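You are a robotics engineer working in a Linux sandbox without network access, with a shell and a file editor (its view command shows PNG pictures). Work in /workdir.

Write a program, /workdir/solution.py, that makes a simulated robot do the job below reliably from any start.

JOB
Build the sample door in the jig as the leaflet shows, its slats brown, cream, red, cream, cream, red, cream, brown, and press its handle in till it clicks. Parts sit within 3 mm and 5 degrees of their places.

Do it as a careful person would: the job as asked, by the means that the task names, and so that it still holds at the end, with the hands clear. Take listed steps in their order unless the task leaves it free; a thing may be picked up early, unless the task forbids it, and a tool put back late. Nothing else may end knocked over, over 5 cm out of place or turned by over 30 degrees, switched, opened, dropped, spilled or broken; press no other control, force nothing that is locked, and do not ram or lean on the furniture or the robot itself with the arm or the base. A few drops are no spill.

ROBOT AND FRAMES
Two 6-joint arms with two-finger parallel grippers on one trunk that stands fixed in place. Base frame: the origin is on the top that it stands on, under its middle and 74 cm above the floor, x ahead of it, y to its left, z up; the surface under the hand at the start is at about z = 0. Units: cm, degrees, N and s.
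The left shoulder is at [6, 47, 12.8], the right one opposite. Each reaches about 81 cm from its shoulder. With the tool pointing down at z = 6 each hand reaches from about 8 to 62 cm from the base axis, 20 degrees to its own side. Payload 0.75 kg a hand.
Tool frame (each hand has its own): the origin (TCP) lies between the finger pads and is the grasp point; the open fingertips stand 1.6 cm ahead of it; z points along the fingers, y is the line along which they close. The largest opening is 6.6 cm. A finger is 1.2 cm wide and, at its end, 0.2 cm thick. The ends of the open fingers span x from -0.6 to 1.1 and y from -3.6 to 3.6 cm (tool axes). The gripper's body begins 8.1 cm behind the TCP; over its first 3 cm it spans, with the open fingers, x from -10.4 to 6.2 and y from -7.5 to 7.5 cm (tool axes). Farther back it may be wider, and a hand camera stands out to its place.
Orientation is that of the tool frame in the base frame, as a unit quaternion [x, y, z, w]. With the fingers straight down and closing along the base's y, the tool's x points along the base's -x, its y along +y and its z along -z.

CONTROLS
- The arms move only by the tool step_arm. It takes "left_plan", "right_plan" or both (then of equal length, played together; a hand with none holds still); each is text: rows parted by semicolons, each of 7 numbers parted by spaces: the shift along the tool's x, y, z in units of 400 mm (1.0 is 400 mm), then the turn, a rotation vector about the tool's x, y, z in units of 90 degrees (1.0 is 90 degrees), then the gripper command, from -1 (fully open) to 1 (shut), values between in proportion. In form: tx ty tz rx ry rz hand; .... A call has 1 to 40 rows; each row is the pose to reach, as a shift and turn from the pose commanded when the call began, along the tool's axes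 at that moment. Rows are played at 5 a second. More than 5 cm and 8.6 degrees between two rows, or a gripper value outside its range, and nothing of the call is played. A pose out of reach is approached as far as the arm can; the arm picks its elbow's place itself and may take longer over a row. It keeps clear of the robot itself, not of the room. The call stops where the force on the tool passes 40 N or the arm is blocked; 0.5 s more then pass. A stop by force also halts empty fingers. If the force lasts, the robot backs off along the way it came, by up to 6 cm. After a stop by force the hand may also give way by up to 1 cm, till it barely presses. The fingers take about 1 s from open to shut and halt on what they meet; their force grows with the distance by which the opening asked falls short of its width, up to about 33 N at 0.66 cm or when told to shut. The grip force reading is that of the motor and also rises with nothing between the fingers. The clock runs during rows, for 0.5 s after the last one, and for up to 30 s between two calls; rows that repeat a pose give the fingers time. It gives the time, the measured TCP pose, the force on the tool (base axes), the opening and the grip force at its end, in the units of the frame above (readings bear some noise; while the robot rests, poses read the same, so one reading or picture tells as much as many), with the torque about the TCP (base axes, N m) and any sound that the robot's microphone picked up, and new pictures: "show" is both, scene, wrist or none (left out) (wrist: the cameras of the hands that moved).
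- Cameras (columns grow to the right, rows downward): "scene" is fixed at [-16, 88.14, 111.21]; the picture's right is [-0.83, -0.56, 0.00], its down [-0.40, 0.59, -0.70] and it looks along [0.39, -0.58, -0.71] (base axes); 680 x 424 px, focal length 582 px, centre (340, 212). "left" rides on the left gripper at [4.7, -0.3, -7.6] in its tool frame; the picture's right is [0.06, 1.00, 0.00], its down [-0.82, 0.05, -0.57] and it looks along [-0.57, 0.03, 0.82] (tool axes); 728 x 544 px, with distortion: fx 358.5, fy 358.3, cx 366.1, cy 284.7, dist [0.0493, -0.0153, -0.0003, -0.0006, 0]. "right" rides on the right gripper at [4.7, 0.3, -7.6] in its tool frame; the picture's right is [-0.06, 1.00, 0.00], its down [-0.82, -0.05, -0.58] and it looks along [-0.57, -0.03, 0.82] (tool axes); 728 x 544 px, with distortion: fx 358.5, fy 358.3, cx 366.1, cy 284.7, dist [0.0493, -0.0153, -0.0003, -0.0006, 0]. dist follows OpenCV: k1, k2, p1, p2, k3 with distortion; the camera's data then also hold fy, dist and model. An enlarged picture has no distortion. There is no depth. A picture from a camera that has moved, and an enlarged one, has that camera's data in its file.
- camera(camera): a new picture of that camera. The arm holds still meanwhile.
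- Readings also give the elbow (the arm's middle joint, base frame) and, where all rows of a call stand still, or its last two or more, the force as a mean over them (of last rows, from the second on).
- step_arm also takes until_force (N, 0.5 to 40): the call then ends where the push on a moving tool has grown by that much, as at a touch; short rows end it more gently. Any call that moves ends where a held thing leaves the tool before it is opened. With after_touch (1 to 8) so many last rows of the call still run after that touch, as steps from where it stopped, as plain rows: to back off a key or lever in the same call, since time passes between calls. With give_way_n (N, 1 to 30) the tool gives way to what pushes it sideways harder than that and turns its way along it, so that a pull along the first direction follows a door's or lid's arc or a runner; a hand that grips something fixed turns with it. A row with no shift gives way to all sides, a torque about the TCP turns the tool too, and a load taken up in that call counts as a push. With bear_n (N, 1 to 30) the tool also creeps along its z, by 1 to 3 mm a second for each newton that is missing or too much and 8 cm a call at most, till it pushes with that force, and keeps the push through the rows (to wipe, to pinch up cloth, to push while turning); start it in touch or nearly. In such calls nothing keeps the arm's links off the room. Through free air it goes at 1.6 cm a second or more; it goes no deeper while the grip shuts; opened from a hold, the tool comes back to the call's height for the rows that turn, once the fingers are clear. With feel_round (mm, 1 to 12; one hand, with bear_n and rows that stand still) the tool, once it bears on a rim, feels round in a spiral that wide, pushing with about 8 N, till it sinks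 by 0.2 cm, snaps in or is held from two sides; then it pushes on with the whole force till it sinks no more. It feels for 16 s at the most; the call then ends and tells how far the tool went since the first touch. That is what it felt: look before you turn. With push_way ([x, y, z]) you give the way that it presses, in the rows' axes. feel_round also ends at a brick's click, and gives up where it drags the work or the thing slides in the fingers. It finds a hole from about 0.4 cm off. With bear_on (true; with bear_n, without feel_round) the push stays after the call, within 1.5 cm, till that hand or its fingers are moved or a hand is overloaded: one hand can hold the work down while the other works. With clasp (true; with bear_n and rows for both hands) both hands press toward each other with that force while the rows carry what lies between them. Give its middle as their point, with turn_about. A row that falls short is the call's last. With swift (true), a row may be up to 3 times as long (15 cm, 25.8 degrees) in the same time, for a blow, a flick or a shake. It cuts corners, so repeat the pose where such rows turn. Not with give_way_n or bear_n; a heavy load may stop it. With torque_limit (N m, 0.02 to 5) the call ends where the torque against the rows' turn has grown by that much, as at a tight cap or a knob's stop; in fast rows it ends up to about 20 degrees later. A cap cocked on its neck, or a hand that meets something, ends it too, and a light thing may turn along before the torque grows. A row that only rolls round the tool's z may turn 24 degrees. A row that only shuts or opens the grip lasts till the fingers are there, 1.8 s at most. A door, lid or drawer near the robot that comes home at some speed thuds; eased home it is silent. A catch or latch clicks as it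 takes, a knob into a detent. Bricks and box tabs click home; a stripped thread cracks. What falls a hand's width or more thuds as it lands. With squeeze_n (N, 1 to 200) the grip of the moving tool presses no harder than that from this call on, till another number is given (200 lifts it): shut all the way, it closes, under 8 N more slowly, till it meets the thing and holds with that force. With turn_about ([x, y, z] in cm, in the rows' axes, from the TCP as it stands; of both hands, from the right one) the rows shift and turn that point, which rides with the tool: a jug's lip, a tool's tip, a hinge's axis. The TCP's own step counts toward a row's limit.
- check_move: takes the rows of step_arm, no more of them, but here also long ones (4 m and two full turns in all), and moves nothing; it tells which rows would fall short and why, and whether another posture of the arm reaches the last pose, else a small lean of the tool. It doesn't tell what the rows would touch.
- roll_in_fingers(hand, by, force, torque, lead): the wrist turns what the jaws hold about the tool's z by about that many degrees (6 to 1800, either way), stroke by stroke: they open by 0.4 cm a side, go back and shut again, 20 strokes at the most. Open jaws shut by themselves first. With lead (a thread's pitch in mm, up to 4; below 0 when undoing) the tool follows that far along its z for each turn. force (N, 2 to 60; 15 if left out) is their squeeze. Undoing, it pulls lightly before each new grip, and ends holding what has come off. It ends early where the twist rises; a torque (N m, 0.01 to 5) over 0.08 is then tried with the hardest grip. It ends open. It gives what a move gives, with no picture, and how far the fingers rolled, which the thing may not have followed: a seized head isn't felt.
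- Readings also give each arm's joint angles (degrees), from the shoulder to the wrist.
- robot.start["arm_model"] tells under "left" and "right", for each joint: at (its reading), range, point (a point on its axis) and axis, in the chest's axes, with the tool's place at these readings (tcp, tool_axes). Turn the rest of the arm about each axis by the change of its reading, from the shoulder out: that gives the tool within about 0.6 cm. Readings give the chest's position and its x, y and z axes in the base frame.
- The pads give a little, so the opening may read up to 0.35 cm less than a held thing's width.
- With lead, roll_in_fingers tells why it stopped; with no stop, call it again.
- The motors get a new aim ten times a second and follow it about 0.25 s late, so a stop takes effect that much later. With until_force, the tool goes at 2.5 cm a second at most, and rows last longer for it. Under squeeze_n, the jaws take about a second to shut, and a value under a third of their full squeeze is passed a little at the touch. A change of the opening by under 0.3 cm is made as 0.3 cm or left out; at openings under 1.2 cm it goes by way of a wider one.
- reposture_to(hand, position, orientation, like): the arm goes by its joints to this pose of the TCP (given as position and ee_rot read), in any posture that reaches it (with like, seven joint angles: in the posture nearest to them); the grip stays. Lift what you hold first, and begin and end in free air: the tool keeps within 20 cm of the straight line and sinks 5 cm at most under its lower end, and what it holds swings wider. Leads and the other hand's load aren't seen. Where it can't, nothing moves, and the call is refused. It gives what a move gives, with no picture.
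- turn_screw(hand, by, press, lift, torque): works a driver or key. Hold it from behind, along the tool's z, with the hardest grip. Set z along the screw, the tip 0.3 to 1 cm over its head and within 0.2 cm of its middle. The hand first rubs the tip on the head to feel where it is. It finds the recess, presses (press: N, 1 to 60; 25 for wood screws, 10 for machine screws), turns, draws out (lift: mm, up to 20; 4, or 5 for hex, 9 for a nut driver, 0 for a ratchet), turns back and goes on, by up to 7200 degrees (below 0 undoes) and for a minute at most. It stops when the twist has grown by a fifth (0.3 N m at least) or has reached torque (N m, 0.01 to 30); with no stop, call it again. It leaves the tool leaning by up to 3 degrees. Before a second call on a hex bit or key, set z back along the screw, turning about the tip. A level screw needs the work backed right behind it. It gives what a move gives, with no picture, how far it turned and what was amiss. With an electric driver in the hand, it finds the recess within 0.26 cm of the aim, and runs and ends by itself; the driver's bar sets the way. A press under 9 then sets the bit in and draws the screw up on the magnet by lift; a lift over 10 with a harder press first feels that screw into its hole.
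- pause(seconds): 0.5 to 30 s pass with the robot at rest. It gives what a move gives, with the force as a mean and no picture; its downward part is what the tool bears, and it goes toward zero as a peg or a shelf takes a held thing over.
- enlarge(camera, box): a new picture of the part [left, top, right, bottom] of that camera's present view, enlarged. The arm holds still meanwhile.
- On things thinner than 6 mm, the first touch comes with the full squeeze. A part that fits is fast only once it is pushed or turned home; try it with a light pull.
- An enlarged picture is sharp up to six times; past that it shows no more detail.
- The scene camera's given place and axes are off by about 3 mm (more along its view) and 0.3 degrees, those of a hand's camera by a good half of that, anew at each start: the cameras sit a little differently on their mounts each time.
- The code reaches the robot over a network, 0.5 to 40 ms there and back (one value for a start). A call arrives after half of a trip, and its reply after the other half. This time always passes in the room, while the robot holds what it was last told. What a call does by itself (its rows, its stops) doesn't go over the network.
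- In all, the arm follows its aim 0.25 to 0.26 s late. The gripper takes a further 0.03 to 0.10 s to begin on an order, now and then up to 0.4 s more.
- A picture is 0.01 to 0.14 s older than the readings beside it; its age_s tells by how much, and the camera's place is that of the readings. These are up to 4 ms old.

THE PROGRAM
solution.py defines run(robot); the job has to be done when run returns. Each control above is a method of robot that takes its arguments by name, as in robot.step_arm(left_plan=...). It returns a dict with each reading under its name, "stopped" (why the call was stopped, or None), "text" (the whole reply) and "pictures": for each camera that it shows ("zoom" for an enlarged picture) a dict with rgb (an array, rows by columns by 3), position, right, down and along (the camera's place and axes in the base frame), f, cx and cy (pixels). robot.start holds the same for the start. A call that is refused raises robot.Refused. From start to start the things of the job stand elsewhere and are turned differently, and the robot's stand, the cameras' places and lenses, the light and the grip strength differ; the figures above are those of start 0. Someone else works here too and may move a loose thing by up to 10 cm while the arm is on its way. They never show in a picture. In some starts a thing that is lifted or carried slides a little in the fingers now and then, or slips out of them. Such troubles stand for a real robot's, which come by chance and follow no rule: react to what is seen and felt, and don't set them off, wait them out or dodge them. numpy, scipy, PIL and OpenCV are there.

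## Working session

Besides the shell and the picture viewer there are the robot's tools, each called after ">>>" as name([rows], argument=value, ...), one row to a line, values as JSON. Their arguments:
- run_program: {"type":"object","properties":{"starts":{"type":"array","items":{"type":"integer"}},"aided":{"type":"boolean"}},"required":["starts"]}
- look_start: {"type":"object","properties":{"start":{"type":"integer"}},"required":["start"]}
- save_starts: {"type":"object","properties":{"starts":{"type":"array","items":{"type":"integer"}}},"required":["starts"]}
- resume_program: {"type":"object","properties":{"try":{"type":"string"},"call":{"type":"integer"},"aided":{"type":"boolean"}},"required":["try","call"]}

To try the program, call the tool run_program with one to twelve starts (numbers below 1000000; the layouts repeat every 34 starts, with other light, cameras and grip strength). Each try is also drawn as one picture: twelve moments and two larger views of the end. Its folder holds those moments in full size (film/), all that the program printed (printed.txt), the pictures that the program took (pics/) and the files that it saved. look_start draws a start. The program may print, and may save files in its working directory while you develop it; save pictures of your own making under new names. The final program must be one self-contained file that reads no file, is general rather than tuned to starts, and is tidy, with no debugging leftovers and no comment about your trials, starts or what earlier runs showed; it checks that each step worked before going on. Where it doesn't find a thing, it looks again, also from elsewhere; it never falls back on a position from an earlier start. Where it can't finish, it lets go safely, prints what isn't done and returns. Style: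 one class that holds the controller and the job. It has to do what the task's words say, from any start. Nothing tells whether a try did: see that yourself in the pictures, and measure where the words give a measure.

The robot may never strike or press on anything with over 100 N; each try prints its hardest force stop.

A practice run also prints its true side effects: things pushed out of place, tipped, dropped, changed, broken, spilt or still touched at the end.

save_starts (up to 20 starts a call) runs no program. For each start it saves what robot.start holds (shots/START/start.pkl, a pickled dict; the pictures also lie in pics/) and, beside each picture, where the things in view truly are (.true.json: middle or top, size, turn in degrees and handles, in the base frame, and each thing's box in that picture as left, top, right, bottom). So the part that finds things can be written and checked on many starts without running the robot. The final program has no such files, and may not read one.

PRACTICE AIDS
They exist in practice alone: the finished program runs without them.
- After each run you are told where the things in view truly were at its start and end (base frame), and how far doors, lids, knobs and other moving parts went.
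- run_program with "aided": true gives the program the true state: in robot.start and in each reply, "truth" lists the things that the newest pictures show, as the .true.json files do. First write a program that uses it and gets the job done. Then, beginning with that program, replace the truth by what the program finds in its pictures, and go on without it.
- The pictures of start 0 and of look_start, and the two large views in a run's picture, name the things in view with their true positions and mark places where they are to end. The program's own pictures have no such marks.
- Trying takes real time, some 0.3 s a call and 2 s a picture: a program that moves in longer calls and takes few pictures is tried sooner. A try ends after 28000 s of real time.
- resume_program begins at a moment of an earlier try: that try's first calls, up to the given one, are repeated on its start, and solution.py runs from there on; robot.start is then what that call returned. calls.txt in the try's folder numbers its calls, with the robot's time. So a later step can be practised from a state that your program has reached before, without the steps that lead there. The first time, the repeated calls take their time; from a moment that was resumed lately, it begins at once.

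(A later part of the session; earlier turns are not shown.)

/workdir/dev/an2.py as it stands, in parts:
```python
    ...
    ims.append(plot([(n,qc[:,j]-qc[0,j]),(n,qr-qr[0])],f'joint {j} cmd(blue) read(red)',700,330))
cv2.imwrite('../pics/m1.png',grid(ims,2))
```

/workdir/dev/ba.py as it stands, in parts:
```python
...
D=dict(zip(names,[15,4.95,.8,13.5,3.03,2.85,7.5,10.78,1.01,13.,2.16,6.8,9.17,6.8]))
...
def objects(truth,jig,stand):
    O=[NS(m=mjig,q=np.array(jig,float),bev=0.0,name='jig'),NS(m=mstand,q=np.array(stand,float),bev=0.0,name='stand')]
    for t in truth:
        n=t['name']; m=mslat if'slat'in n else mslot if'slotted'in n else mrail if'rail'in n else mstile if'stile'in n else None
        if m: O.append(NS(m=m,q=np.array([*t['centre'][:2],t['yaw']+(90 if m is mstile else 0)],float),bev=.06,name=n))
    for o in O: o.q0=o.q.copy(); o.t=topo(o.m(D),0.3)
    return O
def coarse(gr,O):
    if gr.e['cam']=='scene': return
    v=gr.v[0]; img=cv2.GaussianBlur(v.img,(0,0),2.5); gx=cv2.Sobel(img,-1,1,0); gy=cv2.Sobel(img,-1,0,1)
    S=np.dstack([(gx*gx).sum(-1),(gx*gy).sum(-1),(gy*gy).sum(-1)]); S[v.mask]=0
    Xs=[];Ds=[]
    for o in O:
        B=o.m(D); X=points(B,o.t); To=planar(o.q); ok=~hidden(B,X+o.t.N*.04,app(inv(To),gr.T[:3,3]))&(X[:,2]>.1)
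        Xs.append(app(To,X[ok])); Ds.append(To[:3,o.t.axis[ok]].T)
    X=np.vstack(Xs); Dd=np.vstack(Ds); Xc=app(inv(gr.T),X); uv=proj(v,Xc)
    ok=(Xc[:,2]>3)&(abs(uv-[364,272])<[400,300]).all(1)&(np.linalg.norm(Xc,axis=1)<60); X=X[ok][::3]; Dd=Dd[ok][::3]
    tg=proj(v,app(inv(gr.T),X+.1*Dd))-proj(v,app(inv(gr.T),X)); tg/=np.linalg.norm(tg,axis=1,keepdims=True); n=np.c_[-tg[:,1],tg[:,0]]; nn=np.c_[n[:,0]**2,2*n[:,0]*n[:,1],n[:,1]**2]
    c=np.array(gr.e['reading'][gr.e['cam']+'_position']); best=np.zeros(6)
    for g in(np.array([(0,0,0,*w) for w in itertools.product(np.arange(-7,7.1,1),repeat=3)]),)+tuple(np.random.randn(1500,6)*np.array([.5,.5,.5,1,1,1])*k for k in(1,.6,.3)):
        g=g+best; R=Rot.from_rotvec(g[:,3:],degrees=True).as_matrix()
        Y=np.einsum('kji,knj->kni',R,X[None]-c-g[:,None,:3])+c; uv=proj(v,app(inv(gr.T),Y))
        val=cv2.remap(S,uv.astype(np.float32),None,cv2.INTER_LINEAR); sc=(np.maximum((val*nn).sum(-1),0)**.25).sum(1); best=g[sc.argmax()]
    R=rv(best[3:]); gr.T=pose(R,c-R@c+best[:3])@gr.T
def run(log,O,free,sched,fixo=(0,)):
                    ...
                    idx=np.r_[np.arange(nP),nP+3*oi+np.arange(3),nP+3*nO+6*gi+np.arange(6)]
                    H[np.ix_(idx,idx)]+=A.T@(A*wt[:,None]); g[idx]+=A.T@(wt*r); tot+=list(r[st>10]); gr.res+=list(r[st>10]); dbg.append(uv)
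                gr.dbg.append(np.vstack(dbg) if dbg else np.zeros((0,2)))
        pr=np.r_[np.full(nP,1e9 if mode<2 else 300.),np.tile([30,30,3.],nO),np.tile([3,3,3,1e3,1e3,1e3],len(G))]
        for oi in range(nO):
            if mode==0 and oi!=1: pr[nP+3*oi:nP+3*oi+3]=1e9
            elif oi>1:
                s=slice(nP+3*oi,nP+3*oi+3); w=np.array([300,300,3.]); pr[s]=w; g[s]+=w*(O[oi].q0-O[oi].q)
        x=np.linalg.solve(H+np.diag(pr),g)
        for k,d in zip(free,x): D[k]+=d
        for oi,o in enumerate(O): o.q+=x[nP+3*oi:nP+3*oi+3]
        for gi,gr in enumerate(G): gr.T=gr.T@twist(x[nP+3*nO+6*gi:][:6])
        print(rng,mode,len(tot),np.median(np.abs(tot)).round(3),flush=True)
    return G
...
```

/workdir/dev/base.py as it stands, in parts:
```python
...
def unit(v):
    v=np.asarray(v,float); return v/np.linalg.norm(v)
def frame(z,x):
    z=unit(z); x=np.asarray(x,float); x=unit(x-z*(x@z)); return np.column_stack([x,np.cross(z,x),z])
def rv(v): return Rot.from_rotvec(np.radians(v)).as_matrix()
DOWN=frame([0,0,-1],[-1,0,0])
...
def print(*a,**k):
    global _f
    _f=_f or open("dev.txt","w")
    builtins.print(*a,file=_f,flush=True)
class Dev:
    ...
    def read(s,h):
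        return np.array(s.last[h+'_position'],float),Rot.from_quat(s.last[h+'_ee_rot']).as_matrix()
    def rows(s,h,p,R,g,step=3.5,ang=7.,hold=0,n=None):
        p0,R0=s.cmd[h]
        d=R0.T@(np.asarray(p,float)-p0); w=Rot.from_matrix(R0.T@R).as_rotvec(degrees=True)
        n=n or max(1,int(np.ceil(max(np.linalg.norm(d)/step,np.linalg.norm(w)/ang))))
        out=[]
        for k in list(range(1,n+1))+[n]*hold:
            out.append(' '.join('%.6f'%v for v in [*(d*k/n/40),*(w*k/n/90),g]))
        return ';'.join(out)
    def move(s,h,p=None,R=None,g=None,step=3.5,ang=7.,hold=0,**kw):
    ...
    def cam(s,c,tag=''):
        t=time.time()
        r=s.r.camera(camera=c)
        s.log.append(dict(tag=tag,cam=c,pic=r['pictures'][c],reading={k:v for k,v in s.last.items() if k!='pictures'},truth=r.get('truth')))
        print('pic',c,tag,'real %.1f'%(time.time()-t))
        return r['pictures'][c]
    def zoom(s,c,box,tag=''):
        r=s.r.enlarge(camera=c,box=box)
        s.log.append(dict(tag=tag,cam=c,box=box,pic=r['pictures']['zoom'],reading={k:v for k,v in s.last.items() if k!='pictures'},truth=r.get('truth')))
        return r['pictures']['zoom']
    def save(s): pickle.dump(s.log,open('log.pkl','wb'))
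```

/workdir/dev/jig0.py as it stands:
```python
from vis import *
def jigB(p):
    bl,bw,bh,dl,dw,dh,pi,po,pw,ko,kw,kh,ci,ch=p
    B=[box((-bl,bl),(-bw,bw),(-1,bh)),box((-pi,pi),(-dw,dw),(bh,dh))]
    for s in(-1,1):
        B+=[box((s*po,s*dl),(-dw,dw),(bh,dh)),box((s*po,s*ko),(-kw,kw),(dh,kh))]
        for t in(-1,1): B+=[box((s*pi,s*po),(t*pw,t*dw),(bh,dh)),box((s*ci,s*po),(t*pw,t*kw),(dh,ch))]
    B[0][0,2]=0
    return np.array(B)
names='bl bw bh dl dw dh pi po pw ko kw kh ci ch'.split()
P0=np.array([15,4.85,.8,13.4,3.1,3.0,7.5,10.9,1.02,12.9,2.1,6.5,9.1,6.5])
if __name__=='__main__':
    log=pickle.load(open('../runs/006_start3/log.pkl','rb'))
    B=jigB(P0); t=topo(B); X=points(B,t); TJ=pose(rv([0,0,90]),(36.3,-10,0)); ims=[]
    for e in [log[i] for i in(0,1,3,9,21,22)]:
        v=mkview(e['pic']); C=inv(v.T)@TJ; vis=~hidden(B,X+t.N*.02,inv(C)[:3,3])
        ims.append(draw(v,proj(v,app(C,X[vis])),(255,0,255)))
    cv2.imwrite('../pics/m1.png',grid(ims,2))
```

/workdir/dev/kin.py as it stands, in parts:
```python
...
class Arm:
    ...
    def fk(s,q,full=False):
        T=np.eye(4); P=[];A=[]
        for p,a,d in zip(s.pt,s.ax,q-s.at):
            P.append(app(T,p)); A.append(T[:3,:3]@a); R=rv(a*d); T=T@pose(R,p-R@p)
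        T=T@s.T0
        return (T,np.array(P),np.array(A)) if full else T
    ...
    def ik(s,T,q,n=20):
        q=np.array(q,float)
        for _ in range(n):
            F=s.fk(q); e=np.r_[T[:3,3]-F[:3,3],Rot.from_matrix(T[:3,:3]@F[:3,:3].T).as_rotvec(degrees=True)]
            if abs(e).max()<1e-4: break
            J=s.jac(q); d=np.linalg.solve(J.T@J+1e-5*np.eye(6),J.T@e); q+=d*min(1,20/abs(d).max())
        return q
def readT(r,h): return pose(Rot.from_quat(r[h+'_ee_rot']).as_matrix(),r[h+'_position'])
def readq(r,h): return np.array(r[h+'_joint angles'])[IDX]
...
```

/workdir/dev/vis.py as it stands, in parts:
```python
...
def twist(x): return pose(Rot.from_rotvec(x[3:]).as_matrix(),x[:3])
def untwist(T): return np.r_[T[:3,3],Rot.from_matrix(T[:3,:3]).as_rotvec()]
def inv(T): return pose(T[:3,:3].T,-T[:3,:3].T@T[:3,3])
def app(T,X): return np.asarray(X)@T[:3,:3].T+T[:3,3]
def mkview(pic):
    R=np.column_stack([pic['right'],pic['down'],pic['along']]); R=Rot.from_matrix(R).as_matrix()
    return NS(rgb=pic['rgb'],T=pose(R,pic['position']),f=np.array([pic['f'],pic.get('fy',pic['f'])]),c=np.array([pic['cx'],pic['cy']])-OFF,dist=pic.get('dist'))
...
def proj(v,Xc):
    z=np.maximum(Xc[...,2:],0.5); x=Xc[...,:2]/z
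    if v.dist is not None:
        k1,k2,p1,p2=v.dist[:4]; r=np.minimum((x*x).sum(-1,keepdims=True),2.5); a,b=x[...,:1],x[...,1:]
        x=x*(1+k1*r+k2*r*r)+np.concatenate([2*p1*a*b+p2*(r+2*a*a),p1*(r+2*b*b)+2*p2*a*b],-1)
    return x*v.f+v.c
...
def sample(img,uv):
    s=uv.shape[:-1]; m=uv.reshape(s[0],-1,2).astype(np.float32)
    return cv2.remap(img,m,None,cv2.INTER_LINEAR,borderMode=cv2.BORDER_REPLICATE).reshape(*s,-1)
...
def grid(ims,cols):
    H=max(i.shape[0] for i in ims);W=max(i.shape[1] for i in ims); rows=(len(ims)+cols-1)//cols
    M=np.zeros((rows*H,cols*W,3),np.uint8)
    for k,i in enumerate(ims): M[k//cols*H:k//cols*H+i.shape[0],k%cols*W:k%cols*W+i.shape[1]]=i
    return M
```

View /workdir/pics/m1.png

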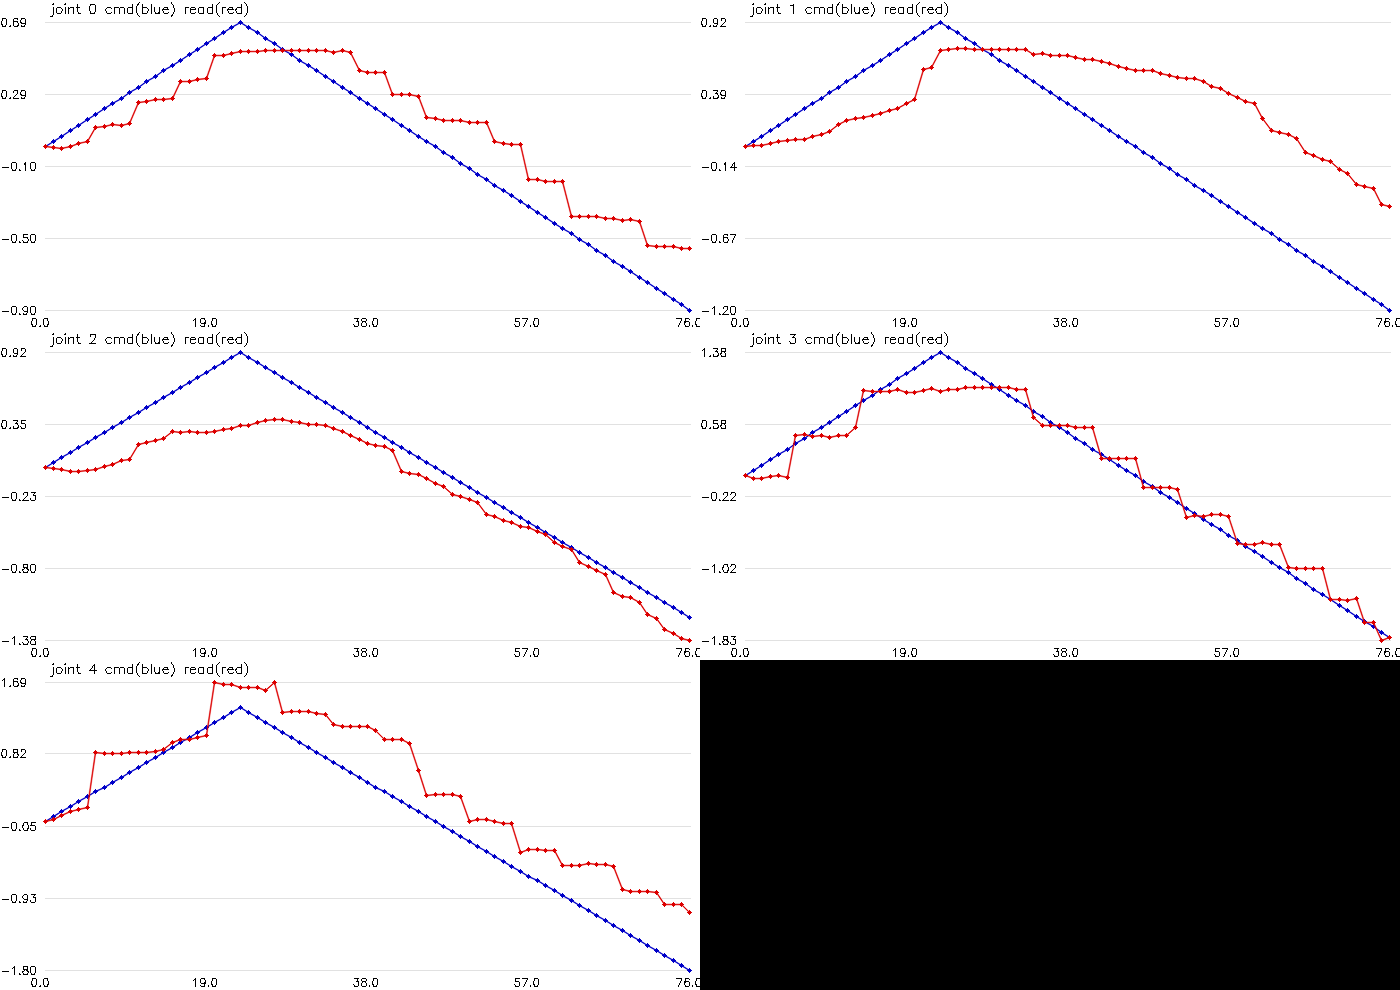

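```bash
cd /workdir/dev; python3 - <<'E'
s=open('ba.py').read()
s=s.replace("        x=np.linalg.solve(H+np.diag(pr),g)\n","        x=np.linalg.solve(H+np.diag(pr),g)\n        for gi,gr in enumerate(G): k=nP+3*nO+6*gi; gr.H=H[k:k+6,k:k+6].copy()\n")
s=s.replace("def coarse(gr,O):\n","def coarse(gr,O):\n    if 'init' in gr.e: gr.T=gr.e['init']; return\n")
open('ba.py','w').write(s)
E
cat > cal2.py <<'E'
from kin import *
import ba,json
from scipy.optimize import least_squares
np.set_printoptions(suppress=True,linewidth=200,precision=2)
def grav(A,q):
    T,P,X=A.fk(q,True)
    coms=[(P[1]+P[2])/2,(P[2]+P[3])/2,(P[3]+P[4])/2,(P[4]+P[5])/2,app(T,[0,0,-9])]; ms=[.8,.32,.41,.12,.8]
    return np.array([sum(np.cross(c-P[j],[0,0,-9.81*m])@X[j] for k,(c,m) in enumerate(zip(coms,ms)) if k+1>=j) for j in range(6)])/100
def pred(A,q,g,T0,x):
    M=inv(A.fk(q))@T0
    return A.fk(q+x[:6]+x[12:18]*g)@M@twist(np.r_[x[6:9],np.radians(x[9:12])])
SIG=np.r_[[3]*6,[.2]*3,[.2]*3,[.3,.3,.3,1,1,1]]
def fit(A,V,sig=SIG):
    def res(x):
        return np.concatenate([v.L@untwist(inv(v.T)@pred(A,v.q,v.g,v.T0,x)) for v in V]+[x/sig])
    return least_squares(res,np.zeros(len(sig)),loss='cauchy',f_scale=2).x
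if __name__=='__main__':
    st=pickle.load(open('../shots/3/start.pkl','rb')); b=pickle.load(open('ba3.pkl','rb')); ba.D.update(b['D']); ba.D['gw']=.35
    l5=pickle.load(open('../runs/005_start3/log.pkl','rb')); l6=pickle.load(open('../runs/006_start3/log.pkl','rb')); log=l6+l5[4:]
    O=ba.objects(json.load(open('../shots/3/pics/000_scene.true.json'))['things'],(36.05,-10.01,90),(22,-26.89,90))
    G=[NS(T=T,T0=T0,e=e,H=np.diag([1e2]*3+[1e5]*3)*(m<.5 and n>700)+np.eye(6)*1e-3) for (T,T0,c,r,n,m),e in zip(b['G'],[e for e in log if 'box' not in e or e['cam']=='scene'])]
    for it in range(2):
        for h in('right','left'):
            A=Arm(st,h); V=[g for g in G if g.e['cam']==h]
            for v in V:
                v.q=A.ik(readT(v.e['reading'],h),readq(v.e['reading'],h)); v.g=grav(A,v.q)
                v.L=np.linalg.cholesky(np.linalg.inv(np.linalg.inv(v.H/20+1e-6*np.eye(6))+np.diag([.05**2]*3+[.001**2]*3))).T
            x=fit(A,V); print(h,x[:6],x[6:12],x[12:])
            for v in V:
                v.e['init']=pred(A,v.q,v.g,v.T0,x); d=untwist(inv(v.T)@v.e['init'])
                if it: print('  ',v.q.round(),d[:3],np.degrees(d[3:]),np.linalg.norm(v.L@d).round(1),len(v.res),np.median(np.abs(v.res)).round(2))
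        if it==0:
            G=ba.run(log,O,[k for k in ba.D if k not in('sl','rl','tl','sh','rh','th')],[(6,0)]*2+[(4,2)]*4+[(2.5,2)]*5)
            print({k:round(float(v),3) for k,v in ba.D.items()})
    for g in G: g.v=None; g.e={k:v for k,v in g.e.items() if k!='pic'}
    pickle.dump(G,open('cal2.pkl','wb'))
E
time python3 cal2.py | grep -v '^[0-9]'
```

```text
right [-0.58  0.87 -0.24 -0.08  0.74 -0.63] [-0.06  0.09  0.13  0.01 -0.   -0.  ] [-0.   -0.03 -0.02 -0.12 -0.03 -0.  ]
left [-0.03  0.21  0.91  3.01 -3.09  2.15] [-0.04 -0.07 -0.04 -0.03  0.02  0.01] [-0.   -0.24  0.17  0.16  0.15  0.  ]
{'bl': 15.013, 'bw': 4.945, 'bh': 0.833, 'dl': 13.497, 'dw': 3.0, 'dh': 2.995, 'pi': 7.47, 'po': 10.753, 'pw': 1.008, 'ko': 12.99, 'kw': 2.147, 'kh': 6.847, 'ci': 9.151, 'ch': 6.867, 'sl': 8.25, 'ss': 7.427, 'sw': 0.65, 'sh': 1.6, 'st': 0.297, 'rl': 8.25, 'rs': 7.461, 'rw': 0.942, 'rh': 3.0, 'rt': 0.304, 'gw': 0.357, 'gd': 0.876, 'tl': 12.0, 'tw': 1.625, 'th': 0.95, 'ol': 2.989, 'ow': 0.164, 'nl': 4.989, 'nw': 1.785, 'nh': 1.147, 'ml': 3.193, 'mw': 0.234}
right [-0.59  1.06 -0.46 -0.    0.9  -0.68] [-0.03  0.08  0.23  0.13 -0.08 -0.05] [-0.   -0.07 -0.02 -0.25 -0.04 -0.  ]
   [ 51.  27.  48.   3. 108.  51.] [-0.35  0.01  0.09] [0.06 0.48 0.25] 5.1 1918 0.43
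   [ 71.   8.  86. -20.  81.  72.] [ 0.04 -0.04 -0.07] [-0.05 -0.11 -0.03] 1.6 1603 0.68
   [ 69. -15. 117. -23.  56.  48.] [ 0.23  0.06 -0.05] [ 0.07 -0.2  -0.25] 3.6 1208 0.32
   [ 48.  -1.  97.   2.  70. -13.] [-0.15 -0.06 -0.01] [-0.19  0.19  0.26] 2.8 1439 0.87
   [ 39.   5.  88.  11.  77. -52.] [ 0.06  0.03 -0.04] [ 0.04 -0.1  -0.23] 2.0 1341 0.35
   [ 54.  35.  39.  -7. 114. -39.] [ 0.2  -0.11  0.03] [ 0.03 -0.24  0.08] 3.7 1349 0.41
   [ 45.  25.  62.   4.  94. -85.] [0.17 0.02 0.01] [ 0.07 -0.12 -0.15] 2.4 1397 0.36
   [54. 14. 75. -3. 88. 24.] [-0.02 -0.08 -0.01] [-0.16  0.01  0.05] 1.2 1407 0.35
   [ 62.  20.  67. -11.  93.  81.] [-0.17  0.01  0.01] [0.05 0.16 0.16] 2.3 1584 0.4
   [ 92.   8. 106. -47.  75. 108.] [ 0.2   0.02 -0.29] [ 0.01 -0.23 -0.33] 6.1 1300 0.48
   [37. 21. 80.  7. 89. 36.] [-0.24 -0.06  0.08] [-0.14  0.37  0.19] 3.7 758 0.43
   [ 40.  10.  96.   3.  72. -51.] [-0.   -0.06 -0.03] [-0.03 -0.02 -0.02] 1.2 1441 0.36
   [ 41.  -7. 122.   2.  41.  -6.] [-0.01  0.03 -0.05] [ 0.04 -0.12 -0.05] 1.6 867 0.47
   [ 60.  -2. 118. -34.  53.  77.] [ 0.07 -0.08 -0.05] [-0.08 -0.23 -0.23] 3.1 751 0.26
   [ 14. -25. 138.  -3.  55.  16.] [ 0.07 -0.18  0.02] [-0.43 -0.35 -0.17] 3.0 285 0.35
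   [ 23.   3. 105. -13.  70.  77.] [-0.35 -0.61 -0.18] [-1.3   0.38  0.1 ] 3.7 476 0.26
   [ -9.   5. 102.  12.  72. -83.] [ 1.14 -0.08 -0.16] [-0.22 -2.08 -0.8 ] 4.8 168 0.63
   [ 19.  40.  46. -12.  96.  98.] [-0.93 -0.74  0.11] [-1.91  1.54  0.83] 5.4 341 0.2
   [ 73. -23. 140.   2.  64.  72.] [ 0.1  -0.12  0.14] [-0.27  0.23 -0.2 ] 4.4 607 0.39
   [ 69. -33. 148.   0.  58. -11.] [ 0.26  0.45 -0.01] [0.34 0.06 0.07] 6.9 572 0.31
   [ 57. -23. 142.   7.  62. -97.] [-0.22  0.38  0.18] [ 0.11 -0.01  0.11] 6.9 126 0.28
   [ 80.  -6. 116.  -2.  74. -19.] [ 0.04 -0.04  0.17] [-0.45  0.16 -0.17] 5.1 468 0.45
   [ 57. -12. 125.   0.  70.  27.] [ 0.19  0.17 -0.05] [0.23 0.09 0.16] 4.8 1077 0.39
   [ 64.  -7. 122.  -5.  61.  36.] [ 0.16  0.16 -0.06] [0.19 0.05 0.04] 3.9 728 0.36
left [ 0.    0.05 -0.    3.   -2.85  2.19] [-0.06 -0.12 -0.08 -0.14  0.12  0.08] [ 0.   -0.2   0.34  0.64 -0.36 -0.  ]
   [ 57.  47.  14.   4. 122.  59.] [ 0.02 -0.01  0.1 ] [0.25 0.2  0.28] 3.8 359 0.75
   [ 77.  19.  71. -20.  85.  77.] [-0.49 -0.41  0.05] [-0.46  0.71  0.36] 5.0 382 0.81
   [ 77.  -3. 107. -27.  57.  59.] [ 0.38 -0.3   0.25] [-0.01 -0.28 -0.16] 7.9 1629 0.28
   [57.  6. 90. -0. 69. -3.] [ 0.09 -0.2   0.03] [-0.1  -0.06 -0.1 ] 3.1 1748 0.45
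   [ 49.  11.  82.   9.  75. -43.] [-0.05  0.07 -0.02] [ 0.18  0.04 -0.06] 1.5 1794 0.43
   [ 59.  45.  23.  -4. 116. -33.] [-0.54  0.22  0.04] [ 0.37  0.38 -0.19] 7.5 782 1.13
   [ 43.  26.  67.  18.  84. -89.] [ 0.05  0.27 -0.11] [ 0.    0.06 -0.08] 5.1 1371 0.37
   [59. 17. 74. -1. 81. 29.] [-0.1   0.07 -0.09] [-0.35  0.21  0.03] 4.7 1542 0.36
   [67. 25. 60. -9. 90. 87.] [-0.42 -0.62 -0.21] [-1.28  0.54  0.79] 9.0 797 0.93
   [ 95.  17.  95. -49.  75. 114.] [ 0.24 -0.37  0.28] [-0.89 -0.37 -0.09] 7.3 1385 0.93
   [43. 25. 78. 11. 83. 40.] [-0.09 -0.03  0.23] [-0.18  0.11  0.23] 4.2 534 0.64
   [ 47.  14.  95.   6.  64. -45.] [-0.01  0.07 -0.03] [-0.09  0.02  0.17] 2.5 1359 0.44
   [ 51.  -1. 121.  -1.  32.   7.] [-0.24  0.27 -0.04] [0.64 0.47 0.72] 4.6 645 1.25
   [ 67.   5. 114. -36.  50.  90.] [ 0.11 -0.03  0.15] [ 0.04 -0.33 -0.32] 3.9 878 0.37
real	0m20.066s
user	0m29.246s
sys	0m0.530s
```

```bash
cd /workdir/dev; cat > lay.py <<'E'
from vis import *
import json
RES=.25; X0,X1,Y0,Y1=-15,75,-70,70
def top(v,z):
    gx,gy=np.meshgrid(np.arange(X0,X1,RES),np.arange(Y0,Y1,RES),indexing='ij')
    uv=proj(v,app(inv(v.T),np.dstack([gx,gy,gx*0+z]))).astype(np.float32)
    return cv2.remap(v.rgb,uv,None,cv2.INTER_LINEAR)
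def find(S,L,W,angs):
    best=(-1e9,)
    for a in angs:
        n=int(L/RES*.6)+8; u,w=np.mgrid[-n:n+1,-n:n+1]*RES; c,s=np.cos(np.radians(a)),np.sin(np.radians(a))
        p,q=abs(u*c+w*s),abs(-u*s+w*c); K=((p<L/2)&(q<W/2)).astype(np.float32); Ko=((p<L/2+1.5)&(q<W/2+1.5))-K
        r=cv2.filter2D(S,-1,K)-cv2.filter2D(np.maximum(S,0),-1,Ko.astype(np.float32)); i=np.unravel_index(r.argmax(),r.shape)
        if r[i]>best[0]: best=(r[i]/1,X0+i[0]*RES,Y0+i[1]*RES,a,K.sum())
    return best
out={};ims=[]
for i in range(34):
    st=pickle.load(open(f'../shots/{i}/start.pkl','rb')); v=mkview(st['pictures']['scene']); im=top(v,2).astype(np.float32)+1
    tab=np.median(im[80:260,160:400].reshape(-1,3),0); n=im/tab
    g=(n[...,1]/n[...,0]>1.2)&(n[...,1]>.25); dark=n[...,1]<.45
    S=np.where(g,1,np.where(dark,0,-.5)).astype(np.float32); S[int((55-X0)/RES):]=0
    j=find(S,30,10,range(60,121)); 
    gx,gy=np.meshgrid(np.arange(X0,X1,RES),np.arange(Y0,Y1,RES),indexing='ij'); S[(abs(gx-j[1])<8)&(abs(gy-j[2])<17)]=0
    s=find(S,10,3.6,range(60,121,3)); print(i,j[1:4],round(j[0]/j[4],2),s[1:4],round(s[0]/s[4],2),v.T[:3,3],v.f[0]); out[i]=(j[1:4],s[1:4])
pickle.dump(out,open('lay.pkl','wb'))
E
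python3 lay.py | sed 's/np.float64//g; s/np.float32//g'
```

```text
0 ((12.5), (69.75), 75) 0.0 ((26.5), (-20.75), 87) 0.64 [-16.    88.14 111.21] 582.5
1 ((40.5), (-9.5), 90) 0.34 ((-2.25), (-43.25), 117) 0.02 [-10.61 132.75 113.91] 582.5
2 ((40.25), (-0.75), 90) 0.36 ((26.5), (-17.5), 87) 0.63 [-26.44 -59.37  72.91] 562.2
3 ((35.75), (-9.75), 90) 0.42 ((21.75), (-26.75), 87) 0.62 [-34.48  51.9  132.46] 582.5
4 ((40.5), (0.25), 90) 0.33 ((26.75), (-17.5), 87) 0.63 [-44.47  85.35  93.61] 582.5
5 ((40.25), (1.75), 90) 0.49 ((26.75), (-15.25), 93) 0.65 [17.73 92.74 76.01] 538.5
6 ((30.25), (-2.5), 90) 0.33 ((16.0), (-23.0), 87) 0.61 [-41.15 111.92 137.68] 582.5
7 ((40.25), (-11.75), 90) 0.22 ((26.5), (-28.0), 87) 0.13 [-11.32 -79.62 127.69] 577.7
8 ((37.5), (-4.75), 79) 0.04 ((26.75), (-18.0), 90) 0.71 [-38.11 -67.51 115.58] 582.5
9 ((40.75), (-4.75), 91) 0.32 ((27.0), (-22.0), 87) 0.65 [-28.81  74.37  68.55] 572.1
10 ((34.5), (-4.0), 90) 0.19 ((20.75), (-24.75), 87) 0.34 [-47.1  118.35 122.59] 582.5
11 ((11.75), (66.5), 88) 0.0 ((26.75), (-16.5), 90) 0.73 [-12.93  74.43  89.22] 582.5
12 ((55.5), (19.75), 60) 0.09 ((32.75), (-3.0), 90) 0.39 [ -47.35 -117.21  136.43] 582.5
13 ((30.75), (-4.5), 90) 0.37 ((16.75), (-17.75), 87) 0.7 [ -50.18 -102.77  151.7 ] 582.5
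14 ((17.0), (-67.25), 93) 0.0 ((43.75), (-5.0), 90) 0.32 [ -8.82 -70.65 123.22] 543.7
15 ((34.5), (-3.25), 90) 0.24 ((20.75), (-20.5), 87) 0.66 [-67.27 105.15 122.47] 582.5
16 ((69.5), (45.5), 62) 0.0 ((27.25), (-17.5), 87) 0.67 [  8.97  55.92 101.77] 435.1
17 ((35.5), (-3.75), 90) 0.36 ((21.75), (-21.25), 87) 0.68 [-26.63  45.56  91.73] 511.0
18 ((40.5), (-10.75), 90) 0.13 ((26.75), (-27.5), 87) 0.34 [-18.65 -79.15 128.78] 582.5
19 ((-3.75), (62.5), 60) 0.0 ((26.75), (-17.5), 87) 0.74 [-36.38  97.71 106.23] 582.5
20 ((12.25), (63.25), 83) 0.0 ((26.75), (-25.0), 87) 0.75 [-19.27  88.2   97.32] 582.5
21 ((40.5), (-12.5), 90) 0.2 ((26.25), (-20.5), 87) 0.6 [-39.54 111.18 135.54] 582.5
22 ((41.75), (-13.5), 90) 0.26 ((27.5), (-27.0), 87) 0.64 [-48.23 105.55 138.81] 582.5
23 ((41.5), (13.0), 90) 0.08 ((27.75), (-7.0), 87) 0.44 [-47.67 -74.61 156.55] 582.5
24 ((41.0), (1.75), 90) 0.3 ((27.0), (-16.5), 87) 0.57 [-90.8  139.89 140.82] 582.5
25 ((39.75), (1.5), 90) 0.23 ((25.75), (-16.0), 87) 0.55 [-85.85 108.91 103.09] 582.5
26 ((69.5), (69.75), 79) 0.0 ((26.25), (-14.5), 87) 0.56 [-49.01 120.27 124.16] 582.5
27 ((41.0), (0.0), 90) 0.42 ((27.25), (-17.75), 93) 0.66 [-24.56 -51.15 129.67] 548.7
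28 ((39.0), (1.25), 90) 0.27 ((25.25), (-15.25), 87) 0.62 [-28.51 118.1  139.45] 582.5
29 ((40.5), (-4.5), 90) 0.37 ((27.0), (-21.75), 87) 0.64 [-27.1   66.35  75.34] 581.0
30 ((40.75), (12.0), 90) 0.32 ((26.75), (-7.25), 87) 0.57 [-36.9  -62.   113.44] 582.5
31 ((39.75), (10.0), 89) 0.18 ((25.5), (-6.75), 87) 0.56 [-24.66  73.46 129.4 ] 582.5
32 ((-3.25), (-53.5), 100) 0.0 ((44.0), (-4.5), 90) 0.43 [ -3.87 -68.85  98.58] 541.3
33 ((40.0), (-8.5), 90) 0.52 ((41.75), (-24.0), 117) 0.15 [ 5.43 93.59 99.56] 582.5
```

```bash
cd /workdir; cat > solution.py <<'E'
import sys; sys.path.insert(0,'/workdir/dev')
from base import *
from vis import mkview,proj,app,inv
def run(robot):
    d=Dev(robot)
    d.move('left',[25,50,20],DOWN)
    v=mkview(robot.start['pictures']['scene']); h='right'
    p=np.array([38,-22,16.]); los=unit(p+[0,0,8]-v.T[:3,3])
    d.move(h,[30,-25,20],DOWN)
    z=unit(np.cross(los,np.cross([0,0,-1],los)))
    def shot(R,g):
        d.move(h,p,R,g=g,hold=8); c=proj(v,app(inv(v.T),p-R[:,2]*13))
        d.zoom('scene',[c[0]-110,c[1]-70,c[0]+110,c[1]+70])
    R=frame(z,np.cross(los,z)); 
    if R[0,0]>0: R=frame(z,-np.cross(los,z))
    shot(R,-1); shot(frame(z,los*np.sign(R[:,1]@los)),-1); shot(frame(z,los*np.sign(R[:,1]@los)),1); d.cam(h); d.move(h,g=.6,hold=6); d.cam(h); d.move(h,g=0,hold=6); d.cam(h)
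    d.save()
E
cat > dev/grip.py <<'E'
from kin import *
import sys
L=pickle.load(open(sys.argv[1]+'/log.pkl','rb')); ims=[]
for e,ax in zip(L[:3],(0,1,1)):
    v=mkview(e['pic']); T=readT(e['reading'],'right'); T[:3,3]+=[.5,-.2,-.3]
    a,z=np.meshgrid(np.arange(-14,14,.05),np.arange(-32,4,.05)); X=np.zeros(a.shape+(3,)); X[...,ax]=a; X[...,2]=z
    im=cv2.remap(v.rgb[...,::-1],proj(v,app(inv(v.T)@T,X)).astype(np.float32),None,cv2.INTER_CUBIC); im=(255*(im/255.)**.55).astype(np.uint8)
    for k in range(-12,14,4): cv2.line(im,((k+14)*20,0),((k+14)*20,720),(0,200,255)); cv2.putText(im,str(k),((k+14)*20,712),0,.45,(0,0,255))
    for k in range(-28,4,4): cv2.line(im,(0,(k+32)*20),(560,(k+32)*20),(0,200,255)); cv2.putText(im,str(k),(0,(k+32)*20),0,.45,(0,0,255))
    ims.append(im); print(app(inv(T),v.T[:3,3]))
cv2.imwrite('../pics/m1.png',grid([grid(ims,3),grid([cv2.resize((255*(e['pic']['rgb'][...,::-1]/255.)**.6).astype(np.uint8),(560,418)) for e in L[3:]],3)],1)[:1140])
print([e['reading']['right_grip_width'] for e in L])
E
```

```text
(no output)
```

>>> run_program(starts=[3])

```text
start 3: the program ran to its end; ended at 22 s after 13 calls; force stops 0; side effects: none; picture: runs/009_start3/film.png
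truly, at the start (base frame, cm): grooved oak stile middle [47.3, -41.6, 1.0], turned -87.0 degrees; grooved oak stile middle [43.5, -51.4, 1.0], turned -79.0 degrees; plain oak rail middle [24.8, -9.4, 1.5], turned -95.0 degrees; walnut slat middle [42.7, 21.9, 0.8], turned -85.0 degrees; maple slat middle [24.2, 26.0, 0.8], turned -90.0 degrees; cherry slat middle [54.6, -16.4, 0.8], turned -124.0 degrees; maple slat middle [33.6, 24.9, 0.8], turned -96.0 degrees; plain oak rail middle [22.8, -37.9, 1.5], turned 18.0 degrees; maple slat middle [49.1, 16.1, 0.8], turned -81.0 degrees; cherry slat middle [12.3, 8.7, 0.8], turned -106.0 degrees; maple slat middle [19.4, 16.3, 0.8], turned -97.0 degrees; walnut slat middle [32.8, 8.5, 0.8], turned -5.0 degrees; slotted oak rail middle [11.0, -14.7, 1.5], turned -73.0 degrees; brass carrying handle middle [12.6, -27.3, 0.7], turned -7.0 degrees; leaflet middle [62.6, 25.5, 13.3], turned -90.0 degrees
truly, at the end (base frame, cm): grooved oak stile middle [47.3, -41.6, 1.0], turned -87.0 degrees; grooved oak stile middle [43.5, -51.4, 1.0], turned -79.0 degrees; plain oak rail middle [24.8, -9.4, 1.5], turned -95.0 degrees; walnut slat middle [42.7, 21.9, 0.8], turned -85.0 degrees; maple slat middle [24.2, 26.0, 0.8], turned -90.0 degrees; cherry slat middle [54.6, -16.4, 0.8], turned -124.0 degrees; maple slat middle [33.6, 24.9, 0.8], turned -96.0 degrees; plain oak rail middle [22.8, -37.9, 1.5], turned 18.0 degrees; maple slat middle [49.1, 16.1, 0.8], turned -81.0 degrees; cherry slat middle [12.3, 8.7, 0.8], turned -106.0 degrees; maple slat middle [19.4, 16.3, 0.8], turned -97.0 degrees; walnut slat middle [32.8, 8.5, 0.8], turned -5.0 degrees; slotted oak rail middle [11.0, -14.7, 1.5], turned -73.0 degrees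; brass carrying handle middle [12.6, -27.3, 0.7], turned -7.0 degrees
```

```bash
cd /workdir/dev; R=$(ls -d ../runs/* | tail -1); cut -c1-170 $R/dev.txt; python3 grip.py $R
```

```text
left cmd [25. 50. 20.] err [-0.11 -0.08 -0.09] [-0.8  0.1  0. ] F [1.0, 0.4, 1.5] w 6.61 J [-9.6, -31.8, 0.0, 124.8, 0.8, 87.3, -9.7] t 3.1 real 1.5 None
right cmd [ 30. -25.  20.] err [-0.06 -0.04  0.26] [ 0.  -0.6  0. ] F [-0.2, 0.3, 0.9] w 6.61 J [42.7, -6.5, 0.0, 102.4, -0.3, 83.8, 42.7] t 5.2 real 1.1 None
right cmd [ 38. -22.  16.] err [-0.13 -0.09 -0.04] [-0.7 -0.2  0.1] F [-0.8, -0.4, 0.6] w 6.61 J [19.4, 20.1, 0.0, 87.4, 40.3, 94.8, -29.7] t 9.3 real 2.1 None
right cmd [ 38. -22.  16.] err [-0.06 -0.1  -0.08] [-0.6 -0.1  0.1] F [-1.0, -0.8, -0.1] w 6.61 J [19.3, 20.2, 0.0, 87.3, 40.5, 94.9, 60.0] t 14.1 real 2.2 None
right cmd [ 38. -22.  16.] err [-0.04 -0.09 -0.08] [-0.5 -0.2  0.2] F [-0.8, -0.2, 0.7] w 0.0 J [19.3, 20.3, 0.0, 87.3, 40.5, 94.9, 60.0] t 17.2 real 1.5 None
pic right  real 0.6
right cmd [ 38. -22.  16.] err [-0.02 -0.09 -0.08] [-0.6 -0.3  0.2] F [-1.3, -0.5, 0.0] w 1.29 J [19.3, 20.3, 0.0, 87.2, 40.5, 94.9, 60.0] t 19.4 real 1.1 None
pic right  real 0.6
right cmd [ 38. -22.  16.] err [ 0.01 -0.09 -0.06] [-0.6 -0.3  0.2] F [-0.6, -0.2, 1.4] w 3.31 J [19.3, 20.3, 0.0, 87.2, 40.5, 94.8, 60.0] t 21.6 real 1.0 None
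pic right  real 0.5
[  0.65449828 156.21007987  -7.1764322 ]
[156.29340458  -0.62602496  -6.82142055]
[ 1.56301345e+02 -1.53326031e-01 -6.77135443e+00]
[6.61, 6.61, 0.0, 0.0, 1.29, 3.31]
```

View /workdir/pics/m1.png

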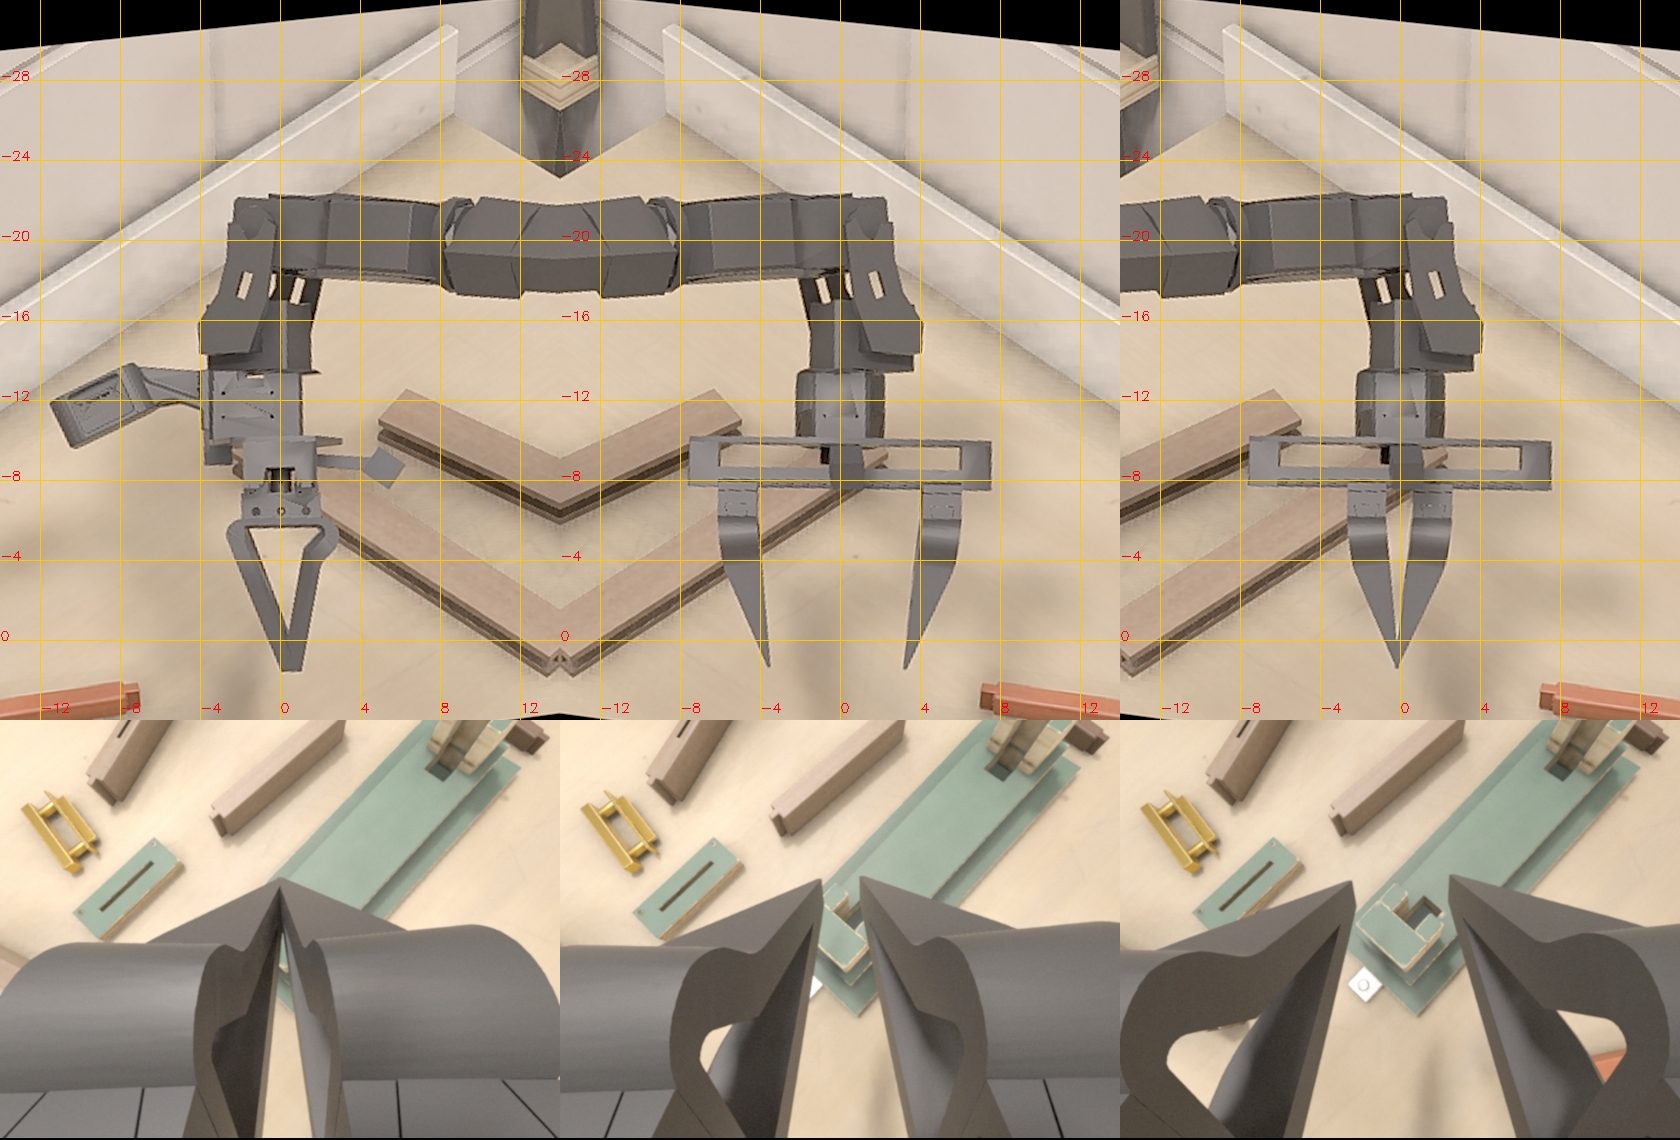

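```bash
cd /workdir; cat > solution.py <<'E'
import sys; sys.path.insert(0,'/workdir/dev')
from base import *
def run(robot):
    d=Dev(robot)
    def both(pl,pr,az):
        T={'left':(np.array(pl,float),rv([0,0,-az])@rv([0,12,0])@DOWN),'right':(np.array(pr,float),rv([0,0,az])@rv([0,12,0])@DOWN)}
        n=max(int(np.ceil(max(np.linalg.norm(T[h][0]-d.cmd[h][0])/4,Rot.from_matrix(T[h][1]@d.cmd[h][1].T).magnitude()*57.3/7))) for h in T)
        r=robot.step_arm(**{h+'_plan':d.rows(h,*T[h],-1,n=n,hold=1) for h in T},show='wrist'); d.last=r; d.cmd=T
        print([l for l in r['text'].split('\n') if 'reach' in l or 'joint ang' in l],r['stopped'])
        for h in T: d.log.append(dict(tag='s',cam=h,pic=r['pictures'][h],reading={k:v for k,v in r.items() if k!='pictures'}))
    both([33,42,24],[33,-42,24],0)
    both([33,24,24],[33,-24,24],0)
    both([27,9,24],[13,-24,24],0)
    both([14,8,24],[12,-28,24],0)
    both([12,26,24],[14,-8,24],0)
    both([25,30,24],[27,-9,24],0)
    both([25,22,22],[25,-22,22],55)
    d.save()
E
```

```text
(no output)
```

>>> run_program(starts=[0,6])

```text
start 0: the program ran to its end; ended at 14 s after 7 calls; force stops 0; side effects: none; picture: runs/010_start0/film.png
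truly, at the start (base frame, cm): grooved oak stile middle [41.5, -35.9, 1.0], turned -83.0 degrees; grooved oak stile middle [35.7, -47.2, 1.0], turned -95.0 degrees; plain oak rail middle [42.1, -25.4, 1.5], turned 175.0 degrees; walnut slat middle [49.4, 27.2, 0.8], turned -76.0 degrees; maple slat middle [4.9, 15.2, 0.8], turned -134.0 degrees; cherry slat middle [49.8, 8.1, 0.8], turned 127.0 degrees; maple slat middle [31.6, 27.1, 0.8], turned -105.0 degrees; plain oak rail middle [12.6, -27.8, 1.5], turned -124.0 degrees; maple slat middle [55.1, 26.0, 0.8], turned -90.0 degrees; cherry slat middle [22.0, 23.9, 0.8], turned -75.0 degrees; maple slat middle [18.0, 3.1, 0.8], turned -16.0 degrees; walnut slat middle [39.0, 21.7, 0.8], turned -107.0 degrees; slotted oak rail middle [58.3, -9.8, 1.5], turned -90.0 degrees; brass carrying handle middle [34.6, -0.9, 0.8], turned -88.0 degrees; leaflet middle [67.4, 28.0, 13.3], turned -90.0 degrees
truly, at the end (base frame, cm): grooved oak stile middle [41.5, -35.9, 1.0], turned -83.0 degrees; grooved oak stile middle [35.7, -47.2, 1.0], turned -95.0 degrees; plain oak rail middle [42.1, -25.4, 1.5], turned 175.0 degrees; walnut slat middle [49.4, 27.2, 0.8], turned -76.0 degrees; maple slat middle [4.9, 15.2, 0.8], turned -134.0 degrees; cherry slat middle [49.8, 8.1, 0.8], turned 127.0 degrees; maple slat middle [31.6, 27.1, 0.8], turned -105.0 degrees; plain oak rail middle [12.6, -27.8, 1.5], turned -124.0 degrees; maple slat middle [55.1, 26.0, 0.8], turned -90.0 degrees; cherry slat middle [22.0, 23.9, 0.8], turned -75.0 degrees; maple slat middle [18.0, 3.1, 0.8], turned -16.0 degrees; walnut slat middle [39.0, 21.7, 0.8], turned -107.0 degrees; slotted oak rail middle [58.3, -9.8, 1.5], turned -90.0 degrees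; brass carrying handle middle [34.6, -0.9, 0.8], turned -88.0 degrees; leaflet middle [67.4, 28.0, 13.3], turned -90.0 degrees

start 6: the program ran to its end; ended at 13 s after 7 calls; force stops 0; side effects: none; picture: runs/010_start6/film.png
truly, at the start (base frame, cm): grooved oak stile middle [31.3, -36.1, 1.0], turned -96.0 degrees; grooved oak stile middle [39.3, -46.4, 1.0], turned -96.0 degrees; plain oak rail middle [16.3, 0.4, 1.5], turned 14.0 degrees; walnut slat middle [51.9, 5.9, 0.8], turned -14.0 degrees; maple slat middle [4.7, 17.2, 0.8], turned 52.0 degrees; cherry slat middle [38.5, 28.3, 0.8], turned -85.0 degrees; maple slat middle [28.3, 26.1, 0.8], turned -89.0 degrees; plain oak rail middle [6.5, -29.3, 1.5], turned -18.0 degrees; maple slat middle [52.4, -8.6, 0.8], turned 154.0 degrees; cherry slat middle [17.9, 13.7, 0.8], turned 78.0 degrees; maple slat middle [22.6, 36.1, 0.8], turned 89.0 degrees; walnut slat middle [33.6, 29.1, 0.8], turned -91.0 degrees; slotted oak rail middle [7.9, -16.3, 1.5], turned 117.0 degrees; brass carrying handle middle [53.1, -20.4, 0.7], turned 58.0 degrees; leaflet middle [54.1, 32.5, 13.3], turned -89.0 degrees
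truly, at the end (base frame, cm): grooved oak stile middle [31.3, -36.1, 1.0], turned -96.0 degrees; grooved oak stile middle [39.3, -46.4, 1.0], turned -96.0 degrees; plain oak rail middle [16.3, 0.4, 1.5], turned 14.0 degrees; walnut slat middle [51.9, 5.9, 0.8], turned -14.0 degrees; maple slat middle [4.7, 17.2, 0.8], turned 52.0 degrees; cherry slat middle [38.5, 28.3, 0.8], turned -85.0 degrees; maple slat middle [28.3, 26.1, 0.8], turned -89.0 degrees; plain oak rail middle [6.5, -29.3, 1.5], turned -18.0 degrees; maple slat middle [52.4, -8.6, 0.8], turned 154.0 degrees; cherry slat middle [17.9, 13.7, 0.8], turned 78.0 degrees; maple slat middle [22.6, 36.1, 0.8], turned 89.0 degrees; walnut slat middle [33.6, 29.1, 0.8], turned -91.0 degrees; slotted oak rail middle [7.9, -16.3, 1.5], turned 117.0 degrees; brass carrying handle middle [53.1, -20.4, 0.7], turned 58.0 degrees; leaflet middle [54.1, 32.5, 13.3], turned -89.0 degrees
```

```bash
cd /workdir; R=$(ls -d runs/* | tail -2 | head -1); cat $R/dev.txt; cd dev; python3 -c "
from vis import *
L=pickle.load(open('../$R/log.pkl','rb'))
cv2.imwrite('../pics/m1.png',grid([cv2.resize(e['pic']['rgb'][::-1,::-1,::-1],None,fx=.5,fy=.5,interpolation=cv2.INTER_AREA) for e in L],4))"
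```

```text
['left_joint angles: [8.8, -7.6, 0.0, 97.6, 2.9, 102.0, 9.1]', 'right_joint angles: [8.8, -8.5, 0.0, 98.8, 3.1, 101.7, 9.1]'] None
['left_joint angles: [36.2, 5.0, 0.0, 82.5, 7.4, 102.1, 37.1]', 'right_joint angles: [36.0, 4.7, 0.0, 82.9, 7.7, 101.8, 37.0]'] None
['left_joint angles: [56.5, 19.8, 0.0, 61.2, 10.2, 105.5, 58.5]', 'right_joint angles: [64.0, -19.4, 0.0, 108.9, 10.7, 95.5, 64.6]'] None
['left_joint angles: [73.0, 10.5, 0.0, 76.2, 11.1, 97.5, 73.9]', 'right_joint angles: [62.0, -27.6, 0.0, 115.0, 10.7, 97.4, 63.0]'] None
['left_joint angles: [64.5, -23.7, 0.0, 111.9, 10.8, 96.6, 65.4]', 'right_joint angles: [72.6, 8.5, 0.0, 77.9, 11.3, 96.7, 73.7]'] None
['left_joint angles: [36.0, -14.2, 0.0, 104.2, 7.6, 99.6, 36.7]', 'right_joint angles: [56.3, 19.2, 0.0, 62.3, 10.6, 104.6, 58.7]'] None
['left_joint angles: [53.0, -1.3, 0.0, 94.0, -0.4, 99.5, -2.0]', 'right_joint angles: [53.1, -0.4, 0.0, 93.4, -0.2, 99.3, -1.7]'] None
```

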